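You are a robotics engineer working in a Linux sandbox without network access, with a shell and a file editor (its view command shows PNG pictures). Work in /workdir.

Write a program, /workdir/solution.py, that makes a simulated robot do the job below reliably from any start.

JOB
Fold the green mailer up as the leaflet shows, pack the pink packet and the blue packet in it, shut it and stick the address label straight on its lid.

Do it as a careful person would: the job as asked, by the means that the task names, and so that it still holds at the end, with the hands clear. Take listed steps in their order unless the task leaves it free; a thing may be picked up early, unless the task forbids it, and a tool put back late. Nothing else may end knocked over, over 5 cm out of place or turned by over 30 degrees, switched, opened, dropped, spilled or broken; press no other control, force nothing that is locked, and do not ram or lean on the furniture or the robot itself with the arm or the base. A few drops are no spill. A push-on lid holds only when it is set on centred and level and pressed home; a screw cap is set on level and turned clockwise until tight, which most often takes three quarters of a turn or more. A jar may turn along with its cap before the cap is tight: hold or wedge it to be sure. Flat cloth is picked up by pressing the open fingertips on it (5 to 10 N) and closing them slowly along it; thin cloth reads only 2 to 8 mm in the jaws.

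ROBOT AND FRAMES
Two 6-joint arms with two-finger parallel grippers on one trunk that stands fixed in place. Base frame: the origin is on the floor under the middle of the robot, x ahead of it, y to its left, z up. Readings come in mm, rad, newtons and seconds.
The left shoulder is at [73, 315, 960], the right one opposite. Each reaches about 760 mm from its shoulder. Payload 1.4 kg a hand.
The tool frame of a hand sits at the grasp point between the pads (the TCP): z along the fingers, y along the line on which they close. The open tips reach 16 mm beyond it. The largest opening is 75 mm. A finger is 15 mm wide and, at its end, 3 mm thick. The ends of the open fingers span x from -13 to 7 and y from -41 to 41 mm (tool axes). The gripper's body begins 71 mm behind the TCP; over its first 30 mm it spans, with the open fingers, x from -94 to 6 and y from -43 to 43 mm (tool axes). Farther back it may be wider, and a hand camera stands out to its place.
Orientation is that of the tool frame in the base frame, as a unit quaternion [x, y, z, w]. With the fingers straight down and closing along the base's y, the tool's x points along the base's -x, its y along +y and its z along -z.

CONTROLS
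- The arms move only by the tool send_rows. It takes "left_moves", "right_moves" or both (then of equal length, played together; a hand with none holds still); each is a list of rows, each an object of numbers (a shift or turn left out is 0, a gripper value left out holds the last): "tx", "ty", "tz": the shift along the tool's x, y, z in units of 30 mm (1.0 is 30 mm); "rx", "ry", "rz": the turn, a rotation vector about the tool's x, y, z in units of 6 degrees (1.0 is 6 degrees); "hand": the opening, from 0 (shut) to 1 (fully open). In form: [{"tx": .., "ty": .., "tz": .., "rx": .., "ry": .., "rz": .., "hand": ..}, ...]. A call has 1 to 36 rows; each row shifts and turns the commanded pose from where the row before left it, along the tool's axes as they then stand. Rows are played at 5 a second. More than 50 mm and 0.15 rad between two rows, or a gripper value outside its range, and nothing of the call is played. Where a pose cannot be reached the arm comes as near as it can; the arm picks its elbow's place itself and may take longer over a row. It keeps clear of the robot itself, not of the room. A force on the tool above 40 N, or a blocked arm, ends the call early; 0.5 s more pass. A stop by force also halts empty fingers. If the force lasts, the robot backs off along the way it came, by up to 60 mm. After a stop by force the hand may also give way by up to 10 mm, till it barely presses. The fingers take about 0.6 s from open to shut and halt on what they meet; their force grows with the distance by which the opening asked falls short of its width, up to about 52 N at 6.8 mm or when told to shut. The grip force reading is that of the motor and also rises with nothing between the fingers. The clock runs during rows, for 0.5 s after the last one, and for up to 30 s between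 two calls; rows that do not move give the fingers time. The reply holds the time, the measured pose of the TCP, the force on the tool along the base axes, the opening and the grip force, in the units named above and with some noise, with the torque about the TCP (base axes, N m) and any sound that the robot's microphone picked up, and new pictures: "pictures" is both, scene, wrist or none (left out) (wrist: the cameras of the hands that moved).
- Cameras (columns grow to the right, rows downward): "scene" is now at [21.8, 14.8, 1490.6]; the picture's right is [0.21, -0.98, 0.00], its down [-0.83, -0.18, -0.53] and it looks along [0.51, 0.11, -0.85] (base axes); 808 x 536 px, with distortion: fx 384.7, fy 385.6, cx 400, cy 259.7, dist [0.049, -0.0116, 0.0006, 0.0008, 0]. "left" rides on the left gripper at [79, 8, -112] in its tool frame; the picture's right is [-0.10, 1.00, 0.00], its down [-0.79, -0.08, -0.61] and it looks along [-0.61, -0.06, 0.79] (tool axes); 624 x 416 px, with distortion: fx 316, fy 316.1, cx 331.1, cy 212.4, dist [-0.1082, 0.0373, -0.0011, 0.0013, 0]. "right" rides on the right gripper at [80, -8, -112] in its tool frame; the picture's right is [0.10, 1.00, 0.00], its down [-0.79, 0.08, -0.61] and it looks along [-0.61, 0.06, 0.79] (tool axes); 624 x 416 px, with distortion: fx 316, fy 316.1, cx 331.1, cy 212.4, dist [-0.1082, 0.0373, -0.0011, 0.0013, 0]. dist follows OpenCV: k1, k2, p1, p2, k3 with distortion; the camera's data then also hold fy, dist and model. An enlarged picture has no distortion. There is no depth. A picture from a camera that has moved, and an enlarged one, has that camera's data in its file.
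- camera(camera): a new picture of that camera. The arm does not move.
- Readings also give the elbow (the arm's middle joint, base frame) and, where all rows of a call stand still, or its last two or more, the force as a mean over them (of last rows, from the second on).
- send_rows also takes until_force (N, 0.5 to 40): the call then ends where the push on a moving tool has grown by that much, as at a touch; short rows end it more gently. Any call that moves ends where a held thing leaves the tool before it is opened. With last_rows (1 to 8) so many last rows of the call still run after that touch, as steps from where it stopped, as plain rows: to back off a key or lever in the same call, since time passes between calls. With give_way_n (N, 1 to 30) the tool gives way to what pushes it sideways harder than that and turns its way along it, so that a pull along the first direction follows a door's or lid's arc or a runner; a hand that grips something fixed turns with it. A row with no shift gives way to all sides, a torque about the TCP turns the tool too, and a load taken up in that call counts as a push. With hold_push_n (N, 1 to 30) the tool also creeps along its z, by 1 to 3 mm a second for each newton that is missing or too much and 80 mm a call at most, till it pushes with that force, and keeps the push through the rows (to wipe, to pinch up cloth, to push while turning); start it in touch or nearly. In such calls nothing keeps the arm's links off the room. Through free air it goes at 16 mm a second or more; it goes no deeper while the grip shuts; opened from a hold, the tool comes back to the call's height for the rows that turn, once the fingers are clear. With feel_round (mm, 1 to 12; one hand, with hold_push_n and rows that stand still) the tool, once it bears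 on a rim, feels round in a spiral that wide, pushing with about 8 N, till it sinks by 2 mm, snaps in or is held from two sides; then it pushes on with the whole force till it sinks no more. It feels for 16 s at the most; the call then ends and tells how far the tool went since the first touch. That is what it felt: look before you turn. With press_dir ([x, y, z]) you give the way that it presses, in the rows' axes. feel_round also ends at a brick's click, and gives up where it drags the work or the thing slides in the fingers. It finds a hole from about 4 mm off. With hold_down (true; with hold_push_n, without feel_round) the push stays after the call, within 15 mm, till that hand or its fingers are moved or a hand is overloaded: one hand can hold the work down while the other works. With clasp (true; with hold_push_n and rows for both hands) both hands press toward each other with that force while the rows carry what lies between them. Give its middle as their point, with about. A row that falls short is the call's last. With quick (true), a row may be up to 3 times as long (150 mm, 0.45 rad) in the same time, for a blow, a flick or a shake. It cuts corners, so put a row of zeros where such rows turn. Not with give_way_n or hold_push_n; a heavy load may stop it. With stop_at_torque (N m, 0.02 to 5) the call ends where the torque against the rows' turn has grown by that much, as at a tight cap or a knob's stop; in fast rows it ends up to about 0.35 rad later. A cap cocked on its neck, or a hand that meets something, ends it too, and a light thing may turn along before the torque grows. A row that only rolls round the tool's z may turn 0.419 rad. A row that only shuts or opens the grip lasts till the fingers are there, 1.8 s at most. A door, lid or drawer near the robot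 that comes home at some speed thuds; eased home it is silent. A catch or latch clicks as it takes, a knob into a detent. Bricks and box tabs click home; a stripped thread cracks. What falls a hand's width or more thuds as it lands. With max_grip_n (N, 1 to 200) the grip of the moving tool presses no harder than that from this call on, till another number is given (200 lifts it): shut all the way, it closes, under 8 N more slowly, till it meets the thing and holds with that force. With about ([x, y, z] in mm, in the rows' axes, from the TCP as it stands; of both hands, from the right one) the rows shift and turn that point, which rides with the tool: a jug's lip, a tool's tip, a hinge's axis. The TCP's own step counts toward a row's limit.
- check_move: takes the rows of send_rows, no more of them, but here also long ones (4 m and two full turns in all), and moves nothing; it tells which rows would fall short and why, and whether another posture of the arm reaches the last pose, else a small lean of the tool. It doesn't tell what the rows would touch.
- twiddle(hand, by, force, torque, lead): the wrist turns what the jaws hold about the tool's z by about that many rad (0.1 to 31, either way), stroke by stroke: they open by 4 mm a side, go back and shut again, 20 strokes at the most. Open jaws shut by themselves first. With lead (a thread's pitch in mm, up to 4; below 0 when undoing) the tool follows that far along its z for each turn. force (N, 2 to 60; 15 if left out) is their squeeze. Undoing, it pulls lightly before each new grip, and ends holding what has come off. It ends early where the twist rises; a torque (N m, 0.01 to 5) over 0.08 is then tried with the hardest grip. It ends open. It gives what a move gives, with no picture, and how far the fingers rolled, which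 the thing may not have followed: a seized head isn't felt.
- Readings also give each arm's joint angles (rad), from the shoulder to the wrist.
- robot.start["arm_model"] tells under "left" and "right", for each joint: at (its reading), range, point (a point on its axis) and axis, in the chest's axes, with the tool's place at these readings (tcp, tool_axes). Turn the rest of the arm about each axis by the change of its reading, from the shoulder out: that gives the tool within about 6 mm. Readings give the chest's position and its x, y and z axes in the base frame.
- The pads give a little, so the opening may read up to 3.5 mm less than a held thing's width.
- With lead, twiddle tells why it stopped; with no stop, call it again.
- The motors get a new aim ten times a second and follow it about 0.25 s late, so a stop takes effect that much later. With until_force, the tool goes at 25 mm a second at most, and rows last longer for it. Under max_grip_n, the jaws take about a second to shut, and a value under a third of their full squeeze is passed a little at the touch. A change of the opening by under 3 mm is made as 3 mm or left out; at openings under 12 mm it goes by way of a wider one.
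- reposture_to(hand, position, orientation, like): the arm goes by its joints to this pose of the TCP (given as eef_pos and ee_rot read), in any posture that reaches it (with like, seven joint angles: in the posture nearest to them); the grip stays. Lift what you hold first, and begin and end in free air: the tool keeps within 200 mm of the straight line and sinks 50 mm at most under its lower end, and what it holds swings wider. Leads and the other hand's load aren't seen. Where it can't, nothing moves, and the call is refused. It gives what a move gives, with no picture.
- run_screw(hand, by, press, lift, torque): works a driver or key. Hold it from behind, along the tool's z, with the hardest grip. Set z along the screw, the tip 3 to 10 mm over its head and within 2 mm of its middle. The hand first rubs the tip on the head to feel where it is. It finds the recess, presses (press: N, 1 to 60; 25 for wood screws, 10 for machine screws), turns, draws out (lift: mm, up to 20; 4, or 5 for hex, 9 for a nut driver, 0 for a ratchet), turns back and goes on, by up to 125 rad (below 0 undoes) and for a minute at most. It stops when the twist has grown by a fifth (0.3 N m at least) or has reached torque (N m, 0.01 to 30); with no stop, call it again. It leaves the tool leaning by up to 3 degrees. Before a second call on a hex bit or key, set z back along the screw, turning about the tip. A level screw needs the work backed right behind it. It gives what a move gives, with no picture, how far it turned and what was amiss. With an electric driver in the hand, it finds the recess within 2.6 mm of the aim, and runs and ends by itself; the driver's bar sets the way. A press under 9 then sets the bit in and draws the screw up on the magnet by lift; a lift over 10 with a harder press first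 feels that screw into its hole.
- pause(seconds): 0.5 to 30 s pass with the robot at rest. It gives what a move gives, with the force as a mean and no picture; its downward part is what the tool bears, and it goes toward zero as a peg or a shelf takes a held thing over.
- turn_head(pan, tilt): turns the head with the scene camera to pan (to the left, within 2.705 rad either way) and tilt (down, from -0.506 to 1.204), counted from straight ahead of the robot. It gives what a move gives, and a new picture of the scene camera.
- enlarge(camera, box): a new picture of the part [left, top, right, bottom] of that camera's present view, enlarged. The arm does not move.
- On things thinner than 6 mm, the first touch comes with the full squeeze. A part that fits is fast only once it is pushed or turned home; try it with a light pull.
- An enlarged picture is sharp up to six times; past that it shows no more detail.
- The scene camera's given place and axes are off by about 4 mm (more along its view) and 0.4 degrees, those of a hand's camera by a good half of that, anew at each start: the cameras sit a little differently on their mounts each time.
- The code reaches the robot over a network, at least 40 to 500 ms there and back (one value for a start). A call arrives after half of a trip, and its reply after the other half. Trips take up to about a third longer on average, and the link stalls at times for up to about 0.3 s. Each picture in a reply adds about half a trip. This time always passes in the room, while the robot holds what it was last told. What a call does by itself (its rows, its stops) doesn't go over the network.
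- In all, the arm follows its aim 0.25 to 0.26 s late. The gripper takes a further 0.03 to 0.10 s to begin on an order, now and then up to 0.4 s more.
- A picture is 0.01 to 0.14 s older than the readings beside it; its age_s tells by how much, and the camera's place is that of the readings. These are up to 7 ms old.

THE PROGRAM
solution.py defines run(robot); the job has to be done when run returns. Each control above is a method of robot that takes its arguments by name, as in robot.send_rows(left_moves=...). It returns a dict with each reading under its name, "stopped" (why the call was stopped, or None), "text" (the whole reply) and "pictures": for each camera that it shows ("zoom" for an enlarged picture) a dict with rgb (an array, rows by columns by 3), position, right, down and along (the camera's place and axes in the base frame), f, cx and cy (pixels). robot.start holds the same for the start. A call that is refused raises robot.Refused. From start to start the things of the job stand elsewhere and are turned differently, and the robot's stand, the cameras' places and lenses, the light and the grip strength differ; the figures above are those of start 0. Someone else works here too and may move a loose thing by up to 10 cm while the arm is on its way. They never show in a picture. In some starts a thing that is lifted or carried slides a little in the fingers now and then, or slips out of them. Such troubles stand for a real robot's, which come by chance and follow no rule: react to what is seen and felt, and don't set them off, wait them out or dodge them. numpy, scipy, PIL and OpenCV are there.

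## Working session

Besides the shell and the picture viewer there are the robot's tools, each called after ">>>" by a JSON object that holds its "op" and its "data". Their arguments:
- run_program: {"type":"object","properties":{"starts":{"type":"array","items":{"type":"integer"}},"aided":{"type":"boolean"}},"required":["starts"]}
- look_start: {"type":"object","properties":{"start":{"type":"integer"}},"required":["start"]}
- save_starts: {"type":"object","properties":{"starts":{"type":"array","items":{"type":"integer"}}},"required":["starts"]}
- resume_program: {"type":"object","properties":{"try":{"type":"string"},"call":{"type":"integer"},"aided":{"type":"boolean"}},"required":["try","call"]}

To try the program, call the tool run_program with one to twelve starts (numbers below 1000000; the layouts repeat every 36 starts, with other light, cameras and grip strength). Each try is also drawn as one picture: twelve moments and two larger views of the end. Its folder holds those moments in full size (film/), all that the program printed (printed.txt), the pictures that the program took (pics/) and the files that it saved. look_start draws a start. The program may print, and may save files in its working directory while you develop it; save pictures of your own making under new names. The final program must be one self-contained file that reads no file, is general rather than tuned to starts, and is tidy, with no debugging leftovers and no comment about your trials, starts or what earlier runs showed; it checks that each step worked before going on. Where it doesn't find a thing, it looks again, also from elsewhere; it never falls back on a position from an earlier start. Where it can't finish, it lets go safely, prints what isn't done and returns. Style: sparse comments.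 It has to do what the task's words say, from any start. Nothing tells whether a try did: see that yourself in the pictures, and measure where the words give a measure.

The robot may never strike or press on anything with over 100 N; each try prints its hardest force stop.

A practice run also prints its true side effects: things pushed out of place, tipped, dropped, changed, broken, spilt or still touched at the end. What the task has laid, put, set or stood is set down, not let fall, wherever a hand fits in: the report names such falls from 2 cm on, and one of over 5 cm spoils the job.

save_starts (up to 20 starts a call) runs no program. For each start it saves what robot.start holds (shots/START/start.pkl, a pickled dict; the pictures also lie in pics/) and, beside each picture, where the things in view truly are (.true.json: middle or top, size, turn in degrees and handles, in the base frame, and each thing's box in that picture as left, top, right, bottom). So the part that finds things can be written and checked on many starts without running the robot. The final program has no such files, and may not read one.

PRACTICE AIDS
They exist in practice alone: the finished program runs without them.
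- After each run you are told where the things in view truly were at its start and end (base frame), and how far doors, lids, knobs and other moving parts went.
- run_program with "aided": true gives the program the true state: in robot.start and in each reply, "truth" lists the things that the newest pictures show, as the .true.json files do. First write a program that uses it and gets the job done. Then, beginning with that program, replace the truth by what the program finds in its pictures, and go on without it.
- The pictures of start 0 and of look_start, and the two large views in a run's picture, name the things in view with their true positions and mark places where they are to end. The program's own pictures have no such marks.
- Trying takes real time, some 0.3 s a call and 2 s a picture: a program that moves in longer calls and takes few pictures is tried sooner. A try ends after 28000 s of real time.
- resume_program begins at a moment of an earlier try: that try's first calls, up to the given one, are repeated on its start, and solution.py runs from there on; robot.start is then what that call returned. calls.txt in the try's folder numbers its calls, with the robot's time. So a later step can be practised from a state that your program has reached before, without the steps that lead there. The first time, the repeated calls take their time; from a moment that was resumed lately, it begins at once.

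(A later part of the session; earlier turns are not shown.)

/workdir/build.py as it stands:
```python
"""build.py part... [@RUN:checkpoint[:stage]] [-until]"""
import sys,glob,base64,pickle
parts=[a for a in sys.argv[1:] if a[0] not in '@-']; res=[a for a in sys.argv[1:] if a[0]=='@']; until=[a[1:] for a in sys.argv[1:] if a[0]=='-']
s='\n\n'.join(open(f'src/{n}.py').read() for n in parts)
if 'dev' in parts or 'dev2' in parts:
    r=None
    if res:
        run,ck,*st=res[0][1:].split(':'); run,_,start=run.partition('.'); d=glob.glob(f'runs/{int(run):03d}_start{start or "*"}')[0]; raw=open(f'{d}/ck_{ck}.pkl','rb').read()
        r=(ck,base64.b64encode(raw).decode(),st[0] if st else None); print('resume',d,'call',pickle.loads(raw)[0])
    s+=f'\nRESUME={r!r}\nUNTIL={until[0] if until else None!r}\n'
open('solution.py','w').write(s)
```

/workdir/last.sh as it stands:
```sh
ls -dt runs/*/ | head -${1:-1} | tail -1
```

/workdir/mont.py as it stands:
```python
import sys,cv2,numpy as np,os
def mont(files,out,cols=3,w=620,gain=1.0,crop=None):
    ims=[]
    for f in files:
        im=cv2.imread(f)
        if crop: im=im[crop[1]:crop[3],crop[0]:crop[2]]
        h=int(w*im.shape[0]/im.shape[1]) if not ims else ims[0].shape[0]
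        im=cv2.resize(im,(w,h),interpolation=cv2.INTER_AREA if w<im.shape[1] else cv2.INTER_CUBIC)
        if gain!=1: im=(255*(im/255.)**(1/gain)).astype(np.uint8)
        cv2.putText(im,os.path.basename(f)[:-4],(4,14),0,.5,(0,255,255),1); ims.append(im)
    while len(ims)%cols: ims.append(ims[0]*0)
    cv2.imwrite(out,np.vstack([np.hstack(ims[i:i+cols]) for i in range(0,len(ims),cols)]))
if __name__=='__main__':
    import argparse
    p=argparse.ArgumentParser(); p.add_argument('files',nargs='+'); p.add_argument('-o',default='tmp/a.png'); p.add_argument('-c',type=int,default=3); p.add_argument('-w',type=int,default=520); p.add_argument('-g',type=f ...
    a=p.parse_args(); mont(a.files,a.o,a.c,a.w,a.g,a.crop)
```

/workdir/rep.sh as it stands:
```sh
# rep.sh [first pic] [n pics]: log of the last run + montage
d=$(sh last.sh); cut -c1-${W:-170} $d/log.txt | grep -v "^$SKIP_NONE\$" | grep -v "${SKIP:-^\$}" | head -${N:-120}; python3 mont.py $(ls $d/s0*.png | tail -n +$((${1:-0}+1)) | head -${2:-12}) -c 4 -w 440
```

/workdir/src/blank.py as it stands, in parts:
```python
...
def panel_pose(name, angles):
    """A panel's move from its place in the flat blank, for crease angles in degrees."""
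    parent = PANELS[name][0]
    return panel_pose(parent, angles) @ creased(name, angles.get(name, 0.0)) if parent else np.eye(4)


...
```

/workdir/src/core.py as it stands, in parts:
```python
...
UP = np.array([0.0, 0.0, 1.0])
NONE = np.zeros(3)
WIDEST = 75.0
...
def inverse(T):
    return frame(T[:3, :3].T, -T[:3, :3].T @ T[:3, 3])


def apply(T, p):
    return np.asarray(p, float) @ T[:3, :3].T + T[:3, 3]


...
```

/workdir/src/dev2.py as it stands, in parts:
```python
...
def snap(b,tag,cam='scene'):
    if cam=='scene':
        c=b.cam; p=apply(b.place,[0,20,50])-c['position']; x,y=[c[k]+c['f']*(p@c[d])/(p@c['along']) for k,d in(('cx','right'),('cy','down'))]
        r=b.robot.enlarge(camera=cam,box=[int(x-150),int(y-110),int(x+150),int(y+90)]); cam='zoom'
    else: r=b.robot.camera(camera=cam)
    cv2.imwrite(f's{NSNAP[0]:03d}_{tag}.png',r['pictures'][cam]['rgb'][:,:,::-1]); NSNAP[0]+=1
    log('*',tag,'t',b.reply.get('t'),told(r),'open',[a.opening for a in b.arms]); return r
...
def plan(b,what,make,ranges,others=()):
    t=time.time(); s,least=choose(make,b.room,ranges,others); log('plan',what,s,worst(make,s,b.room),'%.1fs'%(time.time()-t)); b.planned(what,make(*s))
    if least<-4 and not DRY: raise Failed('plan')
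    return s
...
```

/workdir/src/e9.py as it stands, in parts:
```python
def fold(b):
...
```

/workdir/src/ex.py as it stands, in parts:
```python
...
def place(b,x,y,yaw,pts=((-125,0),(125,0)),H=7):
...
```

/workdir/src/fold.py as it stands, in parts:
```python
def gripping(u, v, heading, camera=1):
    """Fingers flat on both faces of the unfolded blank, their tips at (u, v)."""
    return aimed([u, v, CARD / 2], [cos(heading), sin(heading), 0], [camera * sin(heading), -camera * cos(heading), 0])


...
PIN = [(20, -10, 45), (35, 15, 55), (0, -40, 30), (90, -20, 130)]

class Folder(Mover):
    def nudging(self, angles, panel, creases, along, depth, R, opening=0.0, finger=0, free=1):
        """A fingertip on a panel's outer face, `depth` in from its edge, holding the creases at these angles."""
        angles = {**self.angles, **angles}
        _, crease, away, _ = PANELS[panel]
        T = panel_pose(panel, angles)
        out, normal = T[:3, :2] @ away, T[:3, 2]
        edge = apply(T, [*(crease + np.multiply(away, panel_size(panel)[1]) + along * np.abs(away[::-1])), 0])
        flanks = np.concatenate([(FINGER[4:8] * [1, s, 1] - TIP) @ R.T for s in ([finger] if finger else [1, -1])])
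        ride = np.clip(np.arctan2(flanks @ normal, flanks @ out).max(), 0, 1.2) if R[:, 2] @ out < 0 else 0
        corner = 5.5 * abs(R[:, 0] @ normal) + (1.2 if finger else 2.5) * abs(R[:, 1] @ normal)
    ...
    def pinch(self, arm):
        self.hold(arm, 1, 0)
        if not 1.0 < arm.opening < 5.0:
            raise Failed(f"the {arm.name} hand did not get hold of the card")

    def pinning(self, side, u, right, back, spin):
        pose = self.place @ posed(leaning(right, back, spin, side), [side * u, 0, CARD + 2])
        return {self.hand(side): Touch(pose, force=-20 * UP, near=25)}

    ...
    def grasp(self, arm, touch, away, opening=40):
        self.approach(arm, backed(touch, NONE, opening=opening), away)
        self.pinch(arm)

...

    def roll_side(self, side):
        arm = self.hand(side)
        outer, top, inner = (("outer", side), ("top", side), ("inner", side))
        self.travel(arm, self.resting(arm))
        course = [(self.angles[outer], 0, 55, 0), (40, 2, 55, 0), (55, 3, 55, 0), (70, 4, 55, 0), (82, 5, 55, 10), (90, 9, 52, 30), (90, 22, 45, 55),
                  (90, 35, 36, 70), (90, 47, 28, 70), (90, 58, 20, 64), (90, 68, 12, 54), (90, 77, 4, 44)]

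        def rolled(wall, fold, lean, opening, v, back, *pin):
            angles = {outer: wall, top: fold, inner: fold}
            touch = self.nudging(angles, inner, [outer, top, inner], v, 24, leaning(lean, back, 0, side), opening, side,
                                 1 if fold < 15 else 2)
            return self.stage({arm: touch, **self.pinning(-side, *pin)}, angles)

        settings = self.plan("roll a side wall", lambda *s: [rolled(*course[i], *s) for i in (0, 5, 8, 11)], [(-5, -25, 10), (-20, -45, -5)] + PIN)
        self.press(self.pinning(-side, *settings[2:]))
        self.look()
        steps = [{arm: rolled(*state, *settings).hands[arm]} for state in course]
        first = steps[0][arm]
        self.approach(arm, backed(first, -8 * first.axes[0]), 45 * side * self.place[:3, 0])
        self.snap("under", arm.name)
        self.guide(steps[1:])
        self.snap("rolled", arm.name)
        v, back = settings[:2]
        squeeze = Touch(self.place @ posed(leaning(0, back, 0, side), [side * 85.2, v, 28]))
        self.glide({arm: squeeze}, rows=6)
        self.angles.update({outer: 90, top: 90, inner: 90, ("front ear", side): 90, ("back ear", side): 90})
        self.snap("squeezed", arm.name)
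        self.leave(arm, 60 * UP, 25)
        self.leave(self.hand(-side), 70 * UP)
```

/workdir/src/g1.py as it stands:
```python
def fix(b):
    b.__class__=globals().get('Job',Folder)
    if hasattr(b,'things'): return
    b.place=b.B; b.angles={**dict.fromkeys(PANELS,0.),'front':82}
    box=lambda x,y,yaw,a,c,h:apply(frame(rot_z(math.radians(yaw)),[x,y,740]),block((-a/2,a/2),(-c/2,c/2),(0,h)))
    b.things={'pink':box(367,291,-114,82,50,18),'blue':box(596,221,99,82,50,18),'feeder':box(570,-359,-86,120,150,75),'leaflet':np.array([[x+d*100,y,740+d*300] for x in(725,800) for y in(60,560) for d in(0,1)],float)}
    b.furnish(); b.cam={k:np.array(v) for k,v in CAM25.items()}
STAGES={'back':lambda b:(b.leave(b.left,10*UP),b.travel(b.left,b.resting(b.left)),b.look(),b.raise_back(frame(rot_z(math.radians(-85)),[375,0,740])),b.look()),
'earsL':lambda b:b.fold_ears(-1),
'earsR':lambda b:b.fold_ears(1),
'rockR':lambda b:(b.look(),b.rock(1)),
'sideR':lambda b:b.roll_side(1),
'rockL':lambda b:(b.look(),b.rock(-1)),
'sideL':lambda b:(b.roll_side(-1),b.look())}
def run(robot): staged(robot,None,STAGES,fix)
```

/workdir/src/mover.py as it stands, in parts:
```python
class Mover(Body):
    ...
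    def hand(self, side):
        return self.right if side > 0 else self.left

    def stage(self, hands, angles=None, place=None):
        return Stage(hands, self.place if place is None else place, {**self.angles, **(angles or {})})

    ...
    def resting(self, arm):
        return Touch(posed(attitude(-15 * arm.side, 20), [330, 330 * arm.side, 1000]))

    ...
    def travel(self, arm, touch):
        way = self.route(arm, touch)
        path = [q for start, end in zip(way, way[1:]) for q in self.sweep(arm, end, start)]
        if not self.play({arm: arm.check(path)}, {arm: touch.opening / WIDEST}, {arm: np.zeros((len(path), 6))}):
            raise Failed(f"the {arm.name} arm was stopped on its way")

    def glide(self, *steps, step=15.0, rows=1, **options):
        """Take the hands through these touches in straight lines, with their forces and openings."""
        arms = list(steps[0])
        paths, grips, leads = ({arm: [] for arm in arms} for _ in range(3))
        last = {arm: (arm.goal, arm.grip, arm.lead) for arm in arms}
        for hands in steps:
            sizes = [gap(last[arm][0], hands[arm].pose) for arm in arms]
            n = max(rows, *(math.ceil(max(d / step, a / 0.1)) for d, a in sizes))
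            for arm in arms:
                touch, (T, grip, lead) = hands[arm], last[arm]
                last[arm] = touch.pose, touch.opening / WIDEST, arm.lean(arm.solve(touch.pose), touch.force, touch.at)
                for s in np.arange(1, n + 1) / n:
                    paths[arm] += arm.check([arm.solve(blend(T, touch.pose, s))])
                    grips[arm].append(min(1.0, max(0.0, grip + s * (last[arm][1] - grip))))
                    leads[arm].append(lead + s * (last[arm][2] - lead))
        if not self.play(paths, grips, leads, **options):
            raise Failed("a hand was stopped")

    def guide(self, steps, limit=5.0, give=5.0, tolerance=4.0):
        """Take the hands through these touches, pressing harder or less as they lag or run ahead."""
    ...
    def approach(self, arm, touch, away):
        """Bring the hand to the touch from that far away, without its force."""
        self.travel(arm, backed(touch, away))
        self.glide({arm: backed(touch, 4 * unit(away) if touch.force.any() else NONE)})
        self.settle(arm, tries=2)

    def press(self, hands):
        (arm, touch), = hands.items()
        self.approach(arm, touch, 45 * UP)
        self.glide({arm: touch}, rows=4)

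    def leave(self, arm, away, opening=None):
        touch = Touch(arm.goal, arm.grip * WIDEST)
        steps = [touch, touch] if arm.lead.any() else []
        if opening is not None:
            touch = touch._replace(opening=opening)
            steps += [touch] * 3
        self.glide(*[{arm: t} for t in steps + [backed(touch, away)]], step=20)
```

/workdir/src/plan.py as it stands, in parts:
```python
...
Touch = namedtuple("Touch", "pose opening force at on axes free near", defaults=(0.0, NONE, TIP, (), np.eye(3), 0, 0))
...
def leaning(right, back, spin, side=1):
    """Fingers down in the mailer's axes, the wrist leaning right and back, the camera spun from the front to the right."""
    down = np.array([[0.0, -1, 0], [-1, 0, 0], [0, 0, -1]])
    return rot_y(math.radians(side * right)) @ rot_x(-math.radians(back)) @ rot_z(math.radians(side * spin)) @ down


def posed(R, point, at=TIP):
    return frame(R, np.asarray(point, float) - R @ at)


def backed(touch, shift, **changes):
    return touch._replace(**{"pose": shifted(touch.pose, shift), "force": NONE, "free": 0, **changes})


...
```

View /workdir/tmp/a.png

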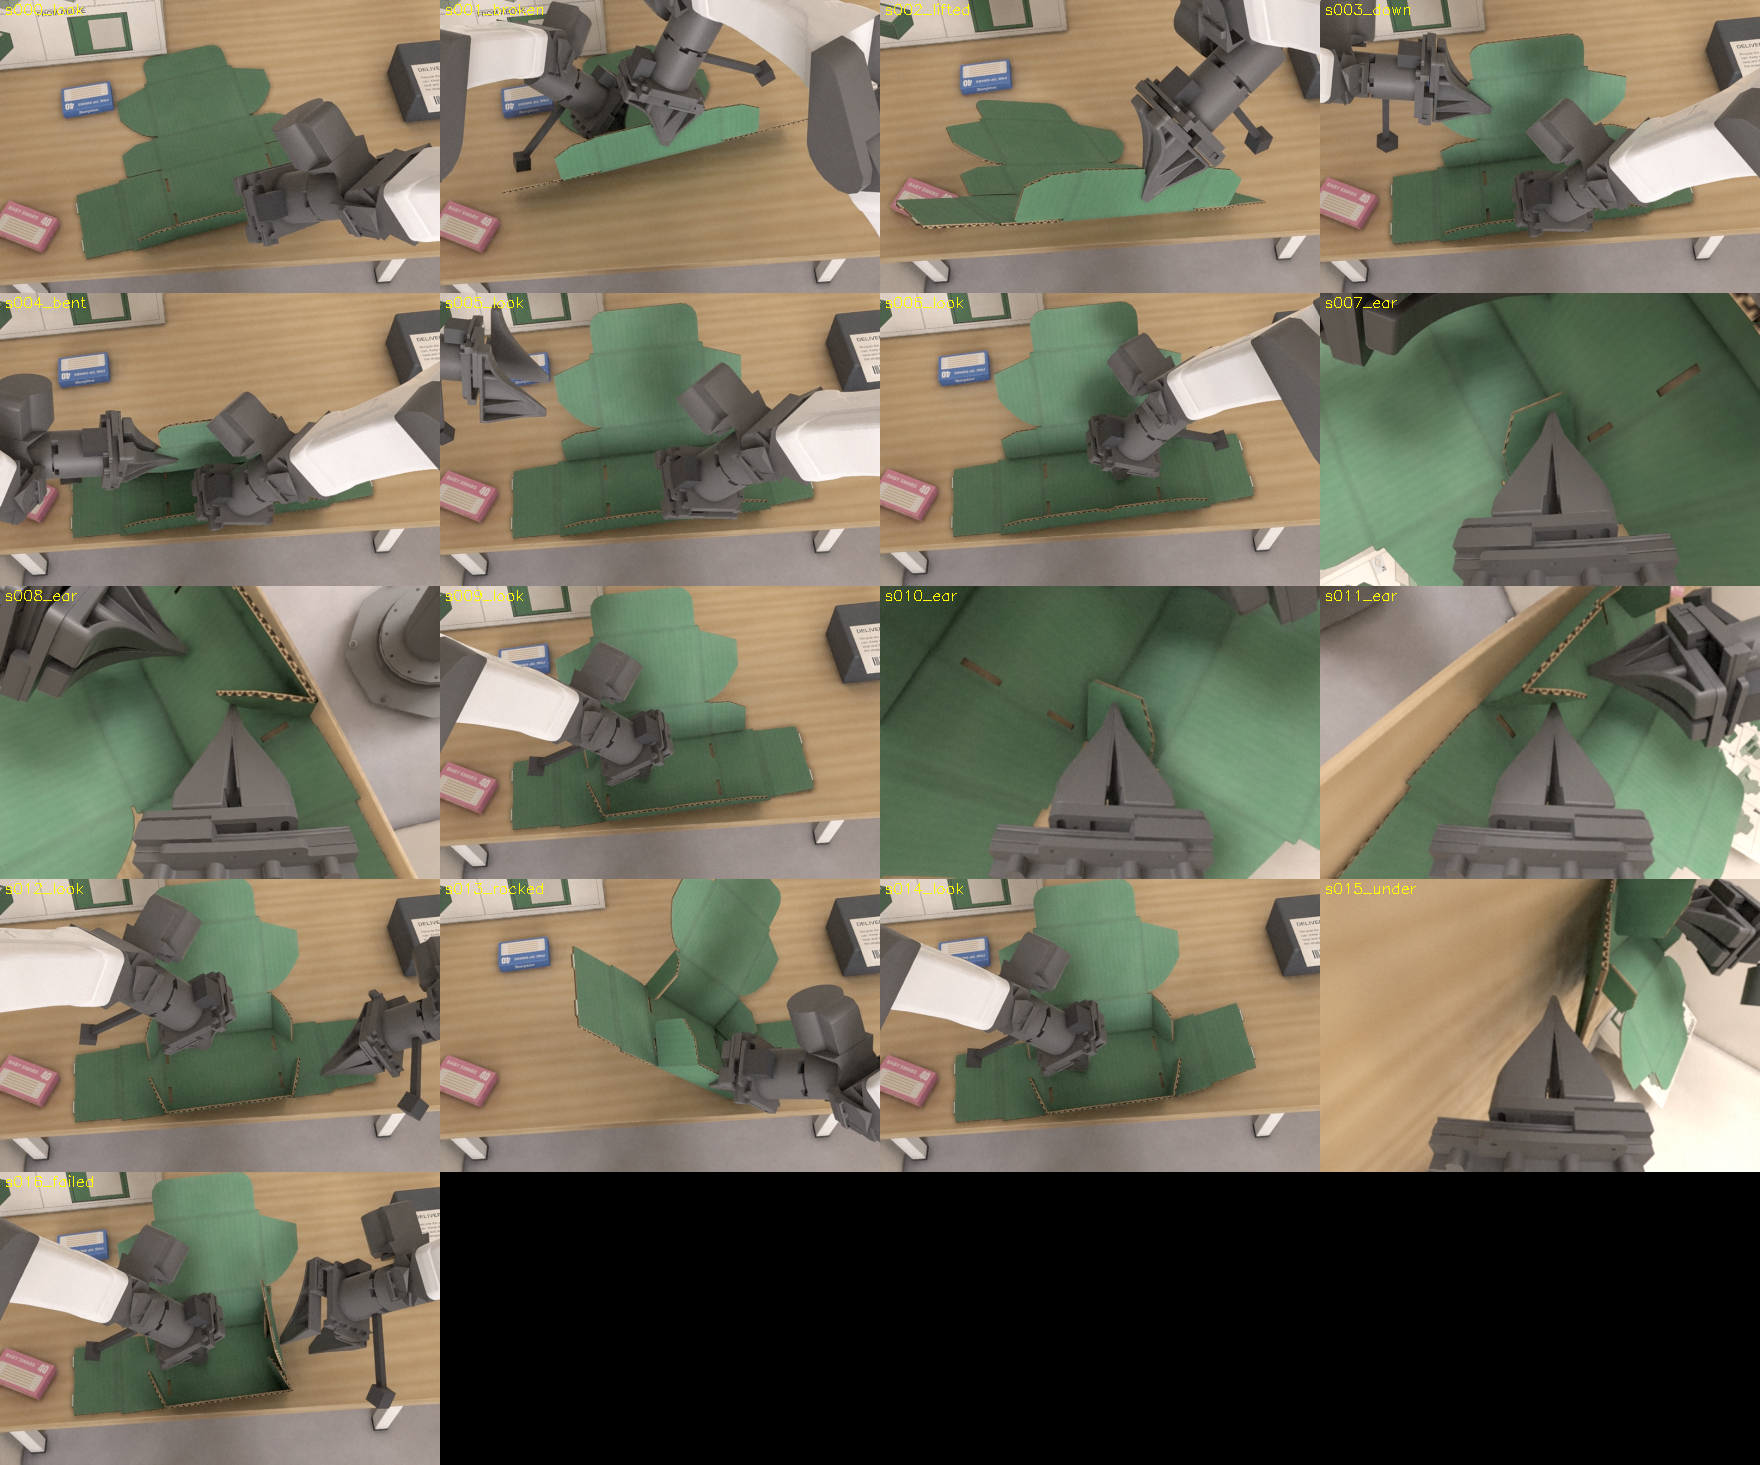

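```bash
cd /workdir
python3 - <<'E'
s=open('src/fold.py').read()
i=s.index('    def roll_side')
s=s[:i]+'''    def curl(self, side):
        """Break the two creases at the top of a side wall by twisting the flap's end."""
        arm = self.hand(side)
        outer, top, inner = (("outer", side), ("top", side), ("inner", side))

        def twisted(wall, fold, v, skew):
            angles = {**self.angles, outer: wall, top: fold, inner: fold}
            pose = self.place @ panel_pose(inner, angles) @ gripping(side * 196, v, 90 + side * (90 - skew), -side)
            root = apply(inverse(pose) @ self.place, [side * 95, v, 0])
            return self.stage({arm: Touch(pose, 0, -UP * min(3.5, fold / 3), root, (inner,))}, angles)

        first, last = (self.angles[outer] + 4, 0), (14, 32)
        settings = self.plan("curl a side flap", lambda *s: [twisted(*state, *s) for state in (first, (8, 40), (5, 64))], [(-5, -25, 20), (15, -10, 40)])
        grip, eased = (twisted(*state, *settings).hands[arm] for state in (first, last))
        self.grasp(arm, grip, -50 * grip.pose[:3, 2], 36)
        self.snap("pinched", arm.name)
        self.glide(*[twisted(*state, *settings).hands for state in ((20, 10), (14, 20), (10, 30), (8, 40), (6, 52), (5, 64), (5, 64))])
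        self.snap("curled")
        self.glide(*[{arm: backed(t, NONE)} for t in (twisted(8, 48, *settings).hands[arm], eased)])
        self.angles.update({outer: 14, top: 31, inner: 31})
        self.leave(arm, -50 * eased.pose[:3, 2], 30)

    def roll_side(self, side):
        arm = self.hand(side)
        outer, top, inner = (("outer", side), ("top", side), ("inner", side))
        self.travel(arm, self.resting(arm))
        course = [(self.angles[outer], 31, 45, 0), (35, 36, 45, 20), (52, 40, 45, 45), (68, 44, 40, 60), (82, 47, 32, 58),
                  (88, 53, 24, 52), (88, 61, 17, 45), (88, 69, 10, 36), (88, 77, 4, 27)]

        def rolled(wall, fold, lean, opening, v, back, *pin):
            angles = {outer: wall, top: fold, inner: fold}
            touch = self.nudging(angles, inner, [outer, top, inner], v, 22, leaning(lean, back, 0, side), opening, side, 2)
            if fold > 50:
                touch = touch._replace(force=self.place[:3, :3] @ [-side * 3.0, 0, -2.0])
            return self.stage({arm: touch, **self.pinning(-side, *pin)}, angles)

        settings = self.plan("roll a side wall", lambda *s: [rolled(*course[i], *s) for i in (0, 4, 6, 8)], [(-5, -25, 10), (-20, -45, -5)] + PIN)
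        self.press(self.pinning(-side, *settings[2:]))
        self.look()
        steps = [{arm: rolled(*state, *settings).hands[arm]} for state in course]
        first = steps[0][arm]
        self.approach(arm, backed(first, -8 * first.axes[0]), 30 * side * self.place[:3, 0])
        self.snap("under", arm.name)
        self.guide(steps[1:5])
        self.snap("up", arm.name)
        self.guide(steps[5:])
        self.snap("rolled", arm.name)
        v, back = settings[:2]
        squeeze = Touch(self.place @ posed(leaning(0, back, 0, side), [side * 85.2, v, 28]), force=-3 * side * self.place[:3, 0])
        self.glide({arm: squeeze}, rows=6, max_grip_n=25)
        self.angles.update({outer: 90, top: 90, inner: 90, ("front ear", side): 90, ("back ear", side): 90})
        self.snap("squeezed", arm.name)
        self.leave(arm, 60 * UP, 25)
        self.snap("left", arm.name)
        self.leave(self.hand(-side), 70 * UP)
'''
open('src/fold.py','w').write(s)
s=open('src/g1.py').read()
s=s.replace("'sideR':","'curlR':lambda b:(b.look(),b.curl(1),b.look()),\n'sideR':").replace("'sideL':","'curlL':lambda b:(b.look(),b.curl(-1),b.look()),\n'sideL':")
open('src/g1.py','w').write(s)
E
python3 build.py core blank shape plan mover fold dev2 cal25 g1 @46:sideR:curlR && time python3 dry.py curl roll
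```

```text
resume runs/046_start25 call 223
plan curl a side flap [ 6.2 21.3] {'right fingers': (6, 2)} 0.2s
== sideR 18 s
plan roll a side wall [ -0.  -14.9  24.   37.8  -0.9  86.4] {'right fingers': (5, 3)} 1.3s
== rockL 47 s
plan tip the box [10.2  6.6] {} 0.1s
== curlL 64 s
plan curl a side flap [ 6.1 21.2] {'left fingers': (7, 2)} 0.2s
== sideL 82 s
plan roll a side wall [-4.9 -9.6 13.1 38.4 -5.5 90.6] {'right card': (9, 0), 'left fingers': (4, 3), 'hands': (5, 3)} 1.4s
== end 112 s
real	0m4.750s
user	0m4.771s
sys	0m0.087s
```

View /workdir/tmp/a.png

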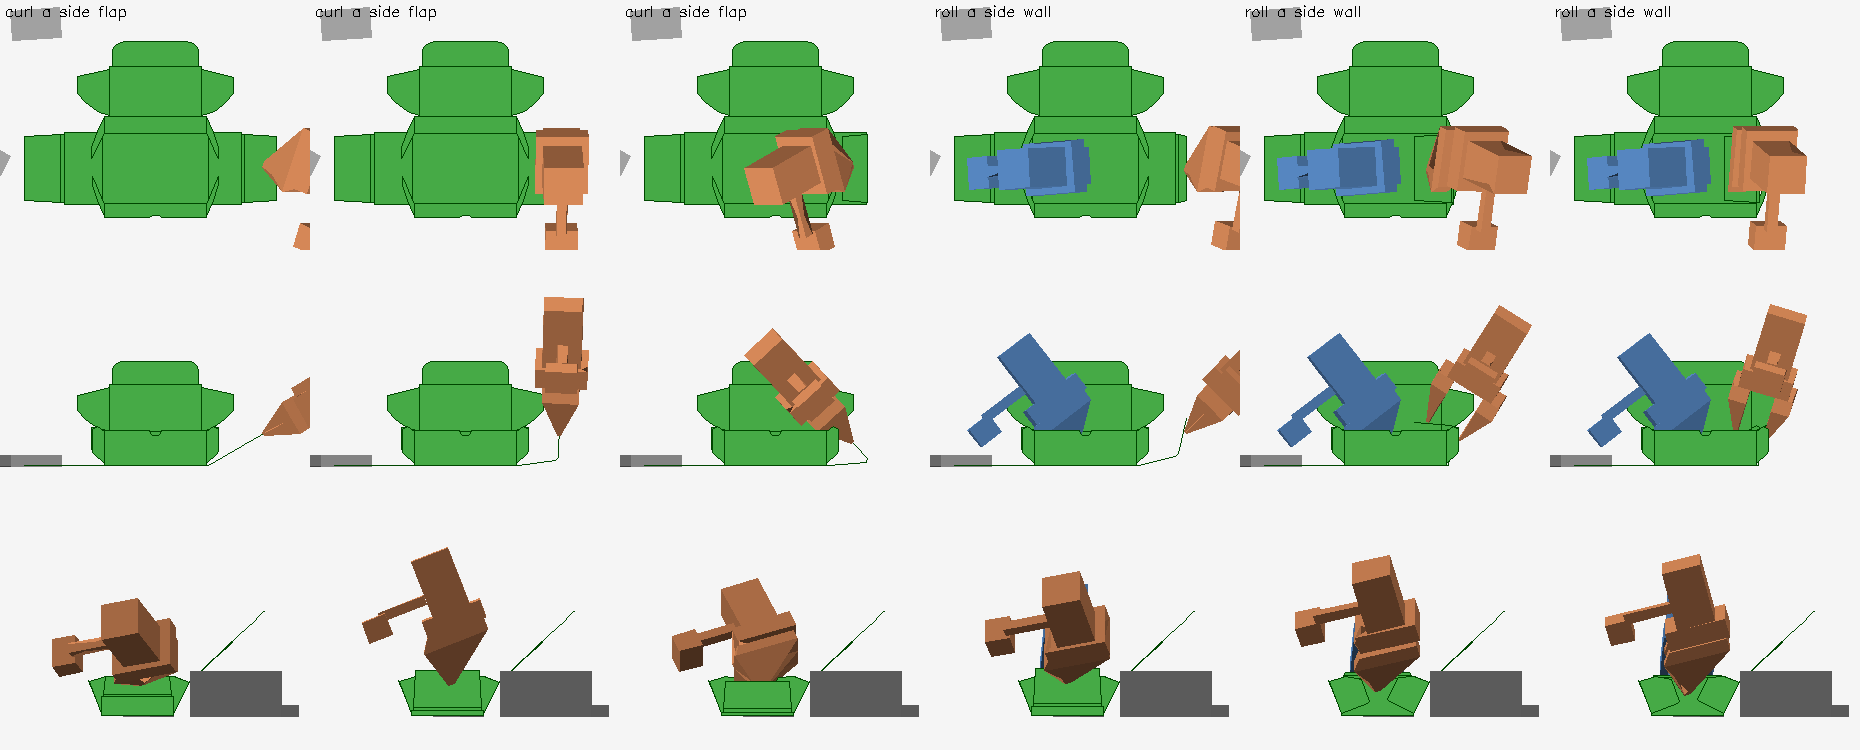

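```bash
cd /workdir && sed -i 's|self.hold(arm, 1, 0)$|self.hold(arm, 1, 0, max_grip_n=200)|' src/fold.py && python3 build.py core blank shape plan mover fold dev2 cal25 g1 @46:sideR:curlR
```

```text
resume runs/046_start25 call 223
```

>>> {"op": "resume_program", "data": {"try": "runs/046_start25", "call": 223, "aided": true}}

```text
start 25: the program ran to its end; ended at 397 s after 29 calls; force stops 0; side effects: order box is still touched; order box right inner is still touched; picture: runs/047_start25/film.png
truly, at the start (base frame, mm): green mailer middle [390.0, -9.0, 742.0], turned -90.0 degrees; pink packet middle [367.0, 291.0, 749.0], turned -114.0 degrees; green mailer inside top [394.0, -9.0, 743.0], turned -90.0 degrees; blue packet middle [596.0, 221.0, 749.0], turned 99.0 degrees; address label middle [543.0, -362.0, 815.0], turned -86.0 degrees; green mailer right front ear middle [301.0, -120.0, 742.0], turned to -0.0 degrees (shut 90.0, open 0.0); green mailer right outer wall middle [390.0, -129.0, 742.0], turned to 0.0 degrees (shut 90.0, open 0.0); green mailer right wall top middle [390.0, -163.0, 742.0], turned to -0.0 degrees (shut 90.0, open 0.0); green mailer right inner wall middle [390.0, -198.0, 742.0], turned to -0.0 degrees (shut 90.0, open 0.0); green mailer front wall middle [300.0, -9.0, 742.0], turned to -0.0 degrees (shut 90.0, open 0.0); green mailer left front ear middle [301.0, 102.0, 742.0], turned to 0.0 degrees (shut 90.0, open 0.0); green mailer right back ear middle [479.0, -120.0, 742.0], turned to -0.0 degrees (shut 90.0, open 0.0); green mailer left wall top middle [390.0, 146.0, 742.0], turned to -0.0 degrees (shut 90.0, open 0.0); green mailer left outer wall middle [390.0, 111.0, 742.0],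 turned to 0.0 degrees (shut 90.0, open 0.0); green mailer left inner wall middle [390.0, 181.0, 742.0], turned to -0.0 degrees (shut 90.0, open 0.0); green mailer back wall middle [481.0, -8.0, 742.0], turned to -0.1 degrees (shut 90.0, open 0.0)
truly, at the end (base frame, mm): green mailer middle [371.0, -2.0, 741.0], turned -85.0 degrees; pink packet middle [367.0, 291.0, 749.0], turned -114.0 degrees; green mailer inside top [375.0, -2.0, 743.0], turned -85.0 degrees; blue packet middle [595.0, 224.0, 749.0], turned 97.0 degrees; address label middle [543.0, -362.0, 815.0], turned -86.0 degrees; green mailer right inner wall middle [383.0, -127.0, 791.0], turned to 108.7 degrees (shut 90.0, open 0.0); green mailer right wall top middle [385.0, -149.0, 770.0], turned to 9.1 degrees (shut 90.0, open 0.0); green mailer right outer wall middle [382.0, -118.0, 755.0], turned to 25.3 degrees (shut 90.0, open 0.0); green mailer right front ear middle [333.0, -100.0, 778.0], turned to 69.0 degrees (shut 90.0, open 0.0); green mailer right back ear middle [430.0, -91.0, 779.0], turned to 69.1 degrees (shut 90.0, open 0.0); green mailer left front ear middle [316.0, 88.0, 778.0], turned to 68.8 degrees (shut 90.0, open 0.0); green mailer left back ear middle [413.0, 97.0, 779.0], turned to 67.4 degrees (shut 90.0, open 0.0); green mailer front wall middle [301.0, -9.0, 771.0], turned to 69.2 degrees (shut 90.0, open 0.0); green mailer left outer wall middle [360.0, 118.0, 742.0], turned to 0.2 degrees (shut 90.0, open 0.0); green mailer back wall middle [444.0, 5.0, 770.0], turned to 63.9 degrees (shut 90.0, open 0.0); green mailer left wall top middle [357.0, 152.0, 742.0], turned to 0.1 degrees (shut 90.0, open 0.0)
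truly, parts that move: green mailer right front ear turns from 90 (shut) to 0 (open) degrees: -0 at the start, -1.4 to 136 on the way, 69 at the end; green mailer right outer wall turns from 90 (shut) to 0 (open) degrees: 0 at the start, -0.1 to 54.4 on the way, 25.3 at the end; green mailer right wall top turns from 90 (shut) to 0 (open) degrees: -0 at the start, -0 to 10.7 on the way, 9.1 at the end; green mailer right inner wall turns from 90 (shut) to 0 (open) degrees: -0 at the start, -0 to 115.1 on the way, 108.7 at the end; green mailer front wall turns from 90 (shut) to 0 (open) degrees: -0 at the start, -0 to 87 on the way, 69.2 at the end; green mailer left front ear turns from 90 (shut) to 0 (open) degrees: 0 at the start, -1 to 130.9 on the way, 68.8 at the end; green mailer right back ear turns from 90 (shut) to 0 (open) degrees: -0 at the start, -1 to 133.1 on the way, 69.1 at the end; green mailer left wall top turns from 90 (shut) to 0 (open) degrees: -0 at the start, -0 to 0.2 on the way, 0.1 at the end
```

```bash
cd /workdir && N=200 sh rep.sh 0 24
```

```text
* look t 354.3 green [374, -2, 741] -85 tilt 0 Lbe=68 Lfe=69 Rbe=68 Rfe=69 Ro=23 back=64 front=69 open [0.0, 30.2]
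plan curl a side flap [ 4.9 20.3] {'right fingers': (7, 2)} 0.2s
* pinched t 364.6 green [374, -1, 742] -85 tilt 1 Rbe=68 Rfe=69 Ro=26 back=64 front=69 lid=-20 open [0.0, 2.2]
* curled t 370.1 green [373, -4, 743] -86 tilt 1 Lbe=67 Lfe=69 Rbe=68 Rfe=69 Ri=115 Ro=7 Rt=11 back=64 front=69 lid=-20 open [0.0, 2.2]
* look t 375.2 green [371, -2, 741] -85 tilt 0 Lfe=69 Rbe=68 Rfe=69 Ri=59 Ro=16 back=64 front=69 lid=-20 open [0.0, 30.2]
== ck sideR call 235 t 375.2 real 425
plan roll a side wall [  6.4 -22.   29.4  34.2   3.3  90.1] {'right fingers': (6, 3)} 1.3s
* look t 385.0 green [371, -2, 741] -85 tilt 0 Lbe=67 Lfe=69 Rbe=68 Rfe=69 Ro=16 back=64 front=69 lid=-20 open [0.0, 0.0]
* under t 390.8 green [371, -2, 741] -85 tilt 0 Lbe=67 Lfe=69 Rbe=68 Rfe=69 Ri=59 Ro=16 back=64 front=69 open [0.0, 0.0]
    r miss [-0.8 -4.9  0.7] F [ 1.8  1.  -0. ] extra [-0.1 -0.9] read [ 1.5  1.6 -2.1]
    r miss [-0.6 -3.1  1.3] F [ 1.8  1.  -0. ] extra [-0.1 -1.4] read [ 0.4  1.5 -2.9]
    r miss [1.6 1.  2.8] F [ 1.7  1.7 -0. ] extra [ 0.4 -1.2] read [ 2.2  0.4 -0. ]
    r miss [-1.  26.3 -1.5] F [ 1.7  1.9 -0. ] extra [2.1 4. ] read [4.9 7.  1.5]
    r miss [-1.2 23.7 -1.5] F [ 1.7  1.9 -0. ] extra [3.6 5. ] read [13.1 10.1  2.3]
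    r miss [-1.6 23.1 -1.3] F [ 1.7  1.9 -0. ] extra [4.9 5. ] read [13.9  9.8  3.9]
FAILED the card does not follow the hand
* failed t 396.9 green [371, -2, 741] -85 tilt 0 Lbe=67 Lfe=69 Rbe=69 Rfe=69 Ri=109 Ro=25 Rt=9 back=64 front=69 open [0.0, 60.8]
== ck end call 252 t 396.9 real 455
```

View /workdir/tmp/a.png

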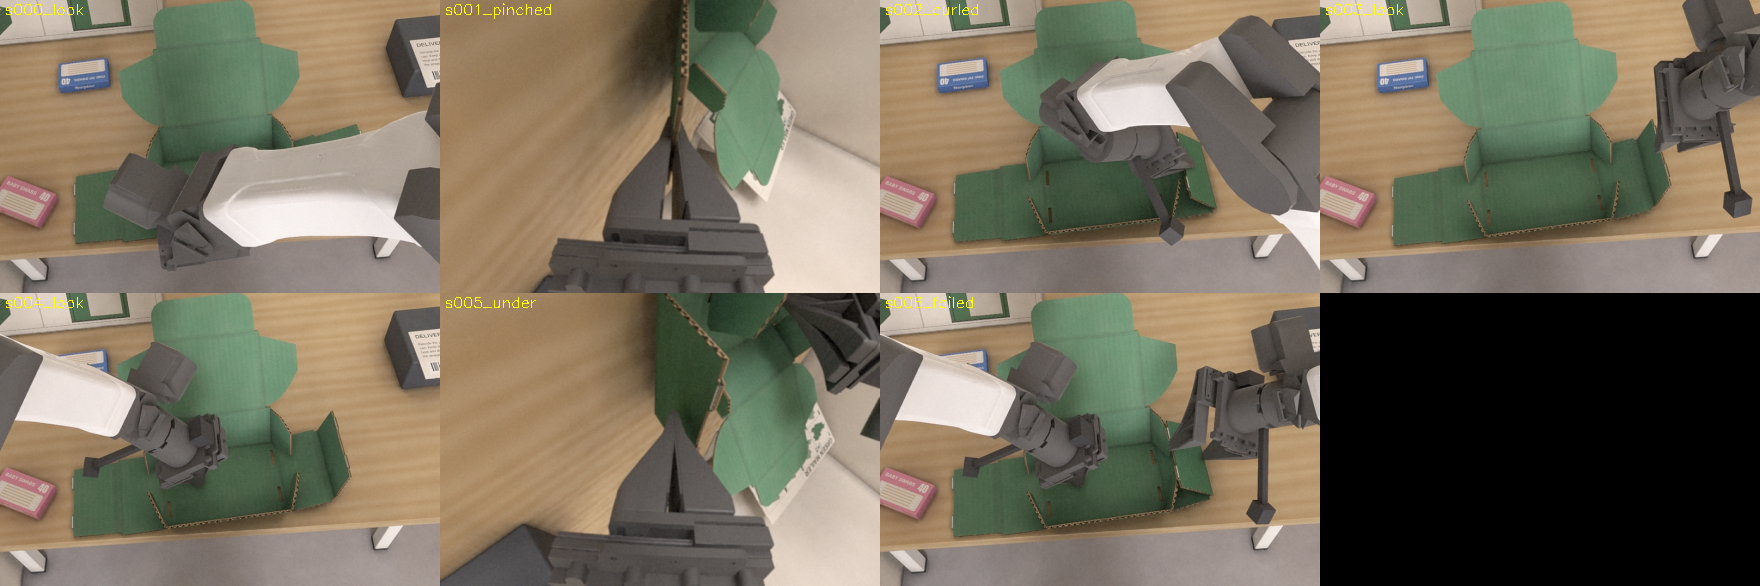

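```bash
cd /workdir
python3 - <<'E'
s=open('src/fold.py').read()
i=s.index('    def curl')
s=s[:i]+'''    def roll_side(self, side):
        arm = self.hand(side)
        outer, top, inner = (("outer", side), ("top", side), ("inner", side))
        self.travel(arm, self.resting(arm))

        def rolled(wall, strip, fold, lean, opening, push, inward, v, back, *pin):
            angles = {outer: wall, top: strip, inner: fold}
            touch = self.nudging(angles, inner, [inner], v, 22, leaning(lean, back, 0, side), opening, side)
            touch = touch._replace(force=push * touch.axes[0] - inward * side * self.place[:3, 0])
            return self.stage({arm: touch, **self.pinning(-side, *pin)}, angles)

        course = [(self.angles[outer], 0, 0, 55, 0, 0, 0)] + ROLL
        settings = self.plan("roll a side wall", lambda *s: [rolled(*course[i], *s) for i in (0, 5, 8, 10, 12)], [(-5, -25, 10), (-20, -45, -5)] + PIN)
        self.press(self.pinning(-side, *settings[2:]))
        self.look()
        steps = [{arm: rolled(*state, *settings).hands[arm]} for state in course]
        first = steps[0][arm]
        self.approach(arm, backed(first, -8 * first.axes[0]), 45 * side * self.place[:3, 0])
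        self.guide(steps[1:6], limit=1)
        self.snap("up", arm.name)
        self.guide(steps[6:10], limit=3)
        self.snap("over", arm.name)
        self.guide(steps[10:], limit=3)
        self.snap("rolled", arm.name)
        v, back = settings[:2]
        squeeze = Touch(self.place @ posed(leaning(0, back, 0, side), [side * 85.2, v, 26]), force=-3 * side * self.place[:3, 0] - 3 * UP)
        self.glide({arm: squeeze}, rows=6)
        self.angles.update({outer: 90, top: 90, inner: 90, ("front ear", side): 90, ("back ear", side): 90})
        self.snap("squeezed", arm.name)
        self.leave(arm, 60 * UP, 25)
        self.snap("left", arm.name)
        self.leave(self.hand(-side), 70 * UP)
'''
s=s.replace('''

class Folder''','''
# The three crease angles of a side wall; the hand's lean and opening; its push on the card and toward the box.
ROLL = [(40, 0, 0, 55, 0, 1.0, 0), (58, 1, 1, 55, 0, 1.6, 0), (76, 2, 1, 55, 0, 1.8, 0), (94, 3, 2, 55, 0, 2.8, 0),
        (94, 4, 3, 55, 70, 3.0, 0), (95, 20, 5, 50, 70, 4.4, 0), (94, 40, 5, 45, 70, 3.4, 1), (93, 60, 6, 40, 70, 3.4, 1.5),
        (92, 78, 10, 34, 66, 4.2, 1.5), (90, 82, 28, 26, 58, 5.0, 2.5), (89, 84, 46, 18, 48, 6.0, 3.5), (88, 86, 60, 10, 38, 6.0, 4.5)]


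class Folder''',1).replace('\n\n\n# The three','\n# The three').replace('\n\n# The three','\n# The three')
open('src/fold.py','w').write(s)
s=open('src/mover.py').read()
s=s.replace('''            n = max(rows, *(math.ceil(max(d / step, a / 0.1)) for d, a in sizes))
''','''            jaws = max(abs(t.opening - last[arm][1] * WIDEST) * t.force.any() for arm, t in hands.items())
            n = max(rows, *(math.ceil(max(d / step, a / 0.1, jaws / 6)) for d, a in sizes))
''')
open('src/mover.py','w').write(s)
s=open('src/g1.py').read()
s='\n'.join(l for l in s.split('\n') if not l.startswith("'curl"))
open('src/g1.py','w').write(s)
E
python3 build.py core blank shape plan mover fold dev2 cal25 g1 @46:sideR && python3 dry.py
```

```text
resume runs/046_start25 call 223
plan roll a side wall [ -2.4 -12.6  21.4  37.1  -1.1  89.2] {'right fingers': (2, 4)} 1.8s
== rockL 39 s
plan tip the box [10.2  6.6] {} 0.1s
== sideL 55 s
plan roll a side wall [  0.3 -15.6  19.3  34.8   0.8  89.4] {'right card': (10, 0), 'left fingers': (2, 4), 'hands': (7, 4)} 2.5s
== end 95 s
```

>>> {"op": "resume_program", "data": {"try": "runs/046_start25", "call": 223, "aided": true}}

```text
start 25: the program ran to its end; ended at 393 s after 30 calls; force stops 0; side effects: order box is still touched; order box right inner is still touched; picture: runs/048_start25/film.png
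truly, at the start (base frame, mm): green mailer middle [390.0, -9.0, 742.0], turned -90.0 degrees; pink packet middle [367.0, 291.0, 749.0], turned -114.0 degrees; green mailer inside top [394.0, -9.0, 743.0], turned -90.0 degrees; blue packet middle [596.0, 221.0, 749.0], turned 99.0 degrees; address label middle [543.0, -362.0, 815.0], turned -86.0 degrees; green mailer right front ear middle [301.0, -120.0, 742.0], turned to -0.0 degrees (shut 90.0, open 0.0); green mailer right outer wall middle [390.0, -129.0, 742.0], turned to 0.0 degrees (shut 90.0, open 0.0); green mailer right wall top middle [390.0, -163.0, 742.0], turned to -0.0 degrees (shut 90.0, open 0.0); green mailer right inner wall middle [390.0, -198.0, 742.0], turned to -0.0 degrees (shut 90.0, open 0.0); green mailer front wall middle [300.0, -9.0, 742.0], turned to -0.0 degrees (shut 90.0, open 0.0); green mailer left front ear middle [301.0, 102.0, 742.0], turned to 0.0 degrees (shut 90.0, open 0.0); green mailer right back ear middle [479.0, -120.0, 742.0], turned to -0.0 degrees (shut 90.0, open 0.0); green mailer left wall top middle [390.0, 146.0, 742.0], turned to -0.0 degrees (shut 90.0, open 0.0); green mailer left outer wall middle [390.0, 111.0, 742.0], turned to 0.0 degrees (shut 90.0, open 0.0); green mailer left inner wall middle [390.0, 181.0, 742.0], turned to -0.0 degrees (shut 90.0, open 0.0); green mailer back wall middle [481.0, -8.0, 742.0], turned to -0.1 degrees (shut 90.0, open 0.0)
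truly, at the end (base frame, mm): green mailer middle [374.0, -2.0, 741.0], turned -85.0 degrees; pink packet middle [367.0, 291.0, 749.0], turned -114.0 degrees; green mailer inside top [378.0, -2.0, 743.0], turned -85.0 degrees; blue packet middle [595.0, 224.0, 749.0], turned 97.0 degrees; address label middle [543.0, -362.0, 815.0], turned -86.0 degrees; green mailer right wall top middle [381.0, -79.0, 807.0], turned to 34.2 degrees (shut 90.0, open 0.0); green mailer right inner wall middle [378.0, -48.0, 799.0], turned to 66.6 degrees (shut 90.0, open 0.0); green mailer right outer wall middle [381.0, -86.0, 773.0], turned to 97.8 degrees (shut 90.0, open 0.0); green mailer right front ear middle [333.0, -81.0, 779.0], turned to 112.0 degrees (shut 90.0, open 0.0); green mailer right back ear middle [430.0, -73.0, 779.0], turned to 110.2 degrees (shut 90.0, open 0.0); green mailer left front ear middle [318.0, 87.0, 779.0], turned to 68.9 degrees (shut 90.0, open 0.0); green mailer front wall middle [303.0, -9.0, 770.0], turned to 68.0 degrees (shut 90.0, open 0.0); green mailer left back ear middle [415.0, 97.0, 779.0], turned to 67.5 degrees (shut 90.0, open 0.0); green mailer back wall middle [446.0, 4.0, 770.0], turned to 64.8 degrees (shut 90.0, open 0.0); green mailer left outer wall middle [363.0, 117.0, 742.0], turned to 0.3 degrees (shut 90.0, open 0.0); green mailer left wall top middle [360.0, 152.0, 742.0], turned to 0.1 degrees (shut 90.0, open 0.0)
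truly, parts that move: green mailer right front ear turns from 90 (shut) to 0 (open) degrees: -0 at the start, -0 to 115.8 on the way, 112 at the end; green mailer right outer wall turns from 90 (shut) to 0 (open) degrees: 0 at the start, 0 to 98.3 on the way, 97.8 at the end; green mailer right wall top turns from 90 (shut) to 0 (open) degrees: -0 at the start, -0 to 47.7 on the way, 34.2 at the end; green mailer right inner wall turns from 90 (shut) to 0 (open) degrees: -0 at the start, -0 to 66.6 on the way, 66.6 at the end; green mailer front wall turns from 90 (shut) to 0 (open) degrees: -0 at the start, -0 to 69.5 on the way, 68 at the end; green mailer left front ear turns from 90 (shut) to 0 (open) degrees: 0 at the start, 0 to 68.9 on the way, 68.9 at the end; green mailer right back ear turns from 90 (shut) to 0 (open) degrees: -0 at the start, -0 to 113 on the way, 110.2 at the end; green mailer left wall top turns from 90 (shut) to 0 (open) degrees: -0 at the start, -0 to 0.1 on the way, 0.1 at the end
```

```bash
cd /workdir && N=200 sh rep.sh 0 24
```

```text
plan roll a side wall [ -2.4 -12.6  21.4  37.1  -1.1  89.2] {'right fingers': (2, 4)} 1.7s
* look t 366.0 green [374, -2, 741] -85 tilt 0 Lbe=68 Lfe=69 Rbe=68 Rfe=69 Ro=23 back=64 front=69 lid=-20 open [0.0, 0.0]
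    r miss [-1.9 -0.6  1.2] F [ 1. -0. -0.] extra [-0.3] read [ 2.6 -0.  -2.4]
    r miss [ 0.2 -1.2  1.7] F [ 1.6 -0.  -0. ] extra [-0.3] read [ 3.2  0.  -2.6]
    r miss [-0.  -2.4  1.9] F [1.8 0.  0. ] extra [-0.3] read [ 2.2 -0.  -1.8]
    r miss [-1.2 -1.4  4.3] F [ 2.8 -0.  -0. ] extra [-0.7] read [ 1.4  1.2 -1.4]
    r miss [-2.7 -2.8  7.5] F [ 3.  0. -0.] extra [-1.] read [ 1.5 -1.5 -0.4]
    r miss [-1.5 -3.1  8.9] F [ 3.  0. -0.] extra [-1.] read [ 0.5  0.3 -0.6]
* up t 381.4 green [374, -2, 741] -85 tilt 0 Lbe=68 Lfe=69 Rbe=94 Rfe=95 Ri=8 Ro=92 Rt=9 back=64 front=69 open [0.0, 69.4]
    r miss [-2.2  1.2  6.3] F [4.4 0.  0. ] extra [-0.8] read [2.7 1.8 0.1]
    r miss [0.6 0.3 6. ] F [ 4.1  0.8 -0. ] extra [-0.6] read [ 2.8  1.2 -1.2]
    r miss [ 2.3 -1.1  6.2] F [3.9 1.4 0. ] extra [-0.1] read [3.  0.1 1.6]
    r miss [ 2.1 -0.7  6.6] F [4.2 1.5 0. ] extra [0.3] read [5.1 1.2 0.9]
    r miss [-0.2 -0.6  6.9] F [4.2 1.5 0. ] extra [0.2] read [ 4.7  0.9 -0.7]
* over t 387.2 green [374, -2, 741] -85 tilt 0 Lbe=68 Lfe=69 Rbe=113 Rfe=116 Ri=38 Ro=98 Rt=47 back=64 front=69 open [0.0, 65.8]
    r miss [7.6 0.5 6.7] F [4.1 2.3 0. ] extra [1.2] read [7.5 4.  4.1]
    r miss [8.3 0.6 6.1] F [4.1 2.3 0. ] extra [2.5] read [ 6.6  2.7 -2.3]
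    r miss [7.7 0.3 6. ] F [4.1 2.3 0. ] extra [3.] read [ 7.   2.4 -2.4]
    r miss [19.1  4.1  6.3] F [3.8 2.7 0. ] extra [3.] read [11.4  9.3  3.3]
    r miss [18.5  4.9  6.3] F [3.8 2.7 0. ] extra [3.] read [11.3  4.3  0.1]
    r miss [18.4  5.   6.7] F [3.8 2.7 0. ] extra [3.] read [ 9.7  4.3 -0.3]
FAILED the card does not follow the hand
* failed t 393.0 green [374, -2, 741] -85 tilt 0 Lbe=68 Lfe=69 Rbe=110 Rfe=112 Ri=66 Ro=98 Rt=34 back=65 front=68 open [0.0, 48.2]
== ck end call 253 t 393.0 real 59
```

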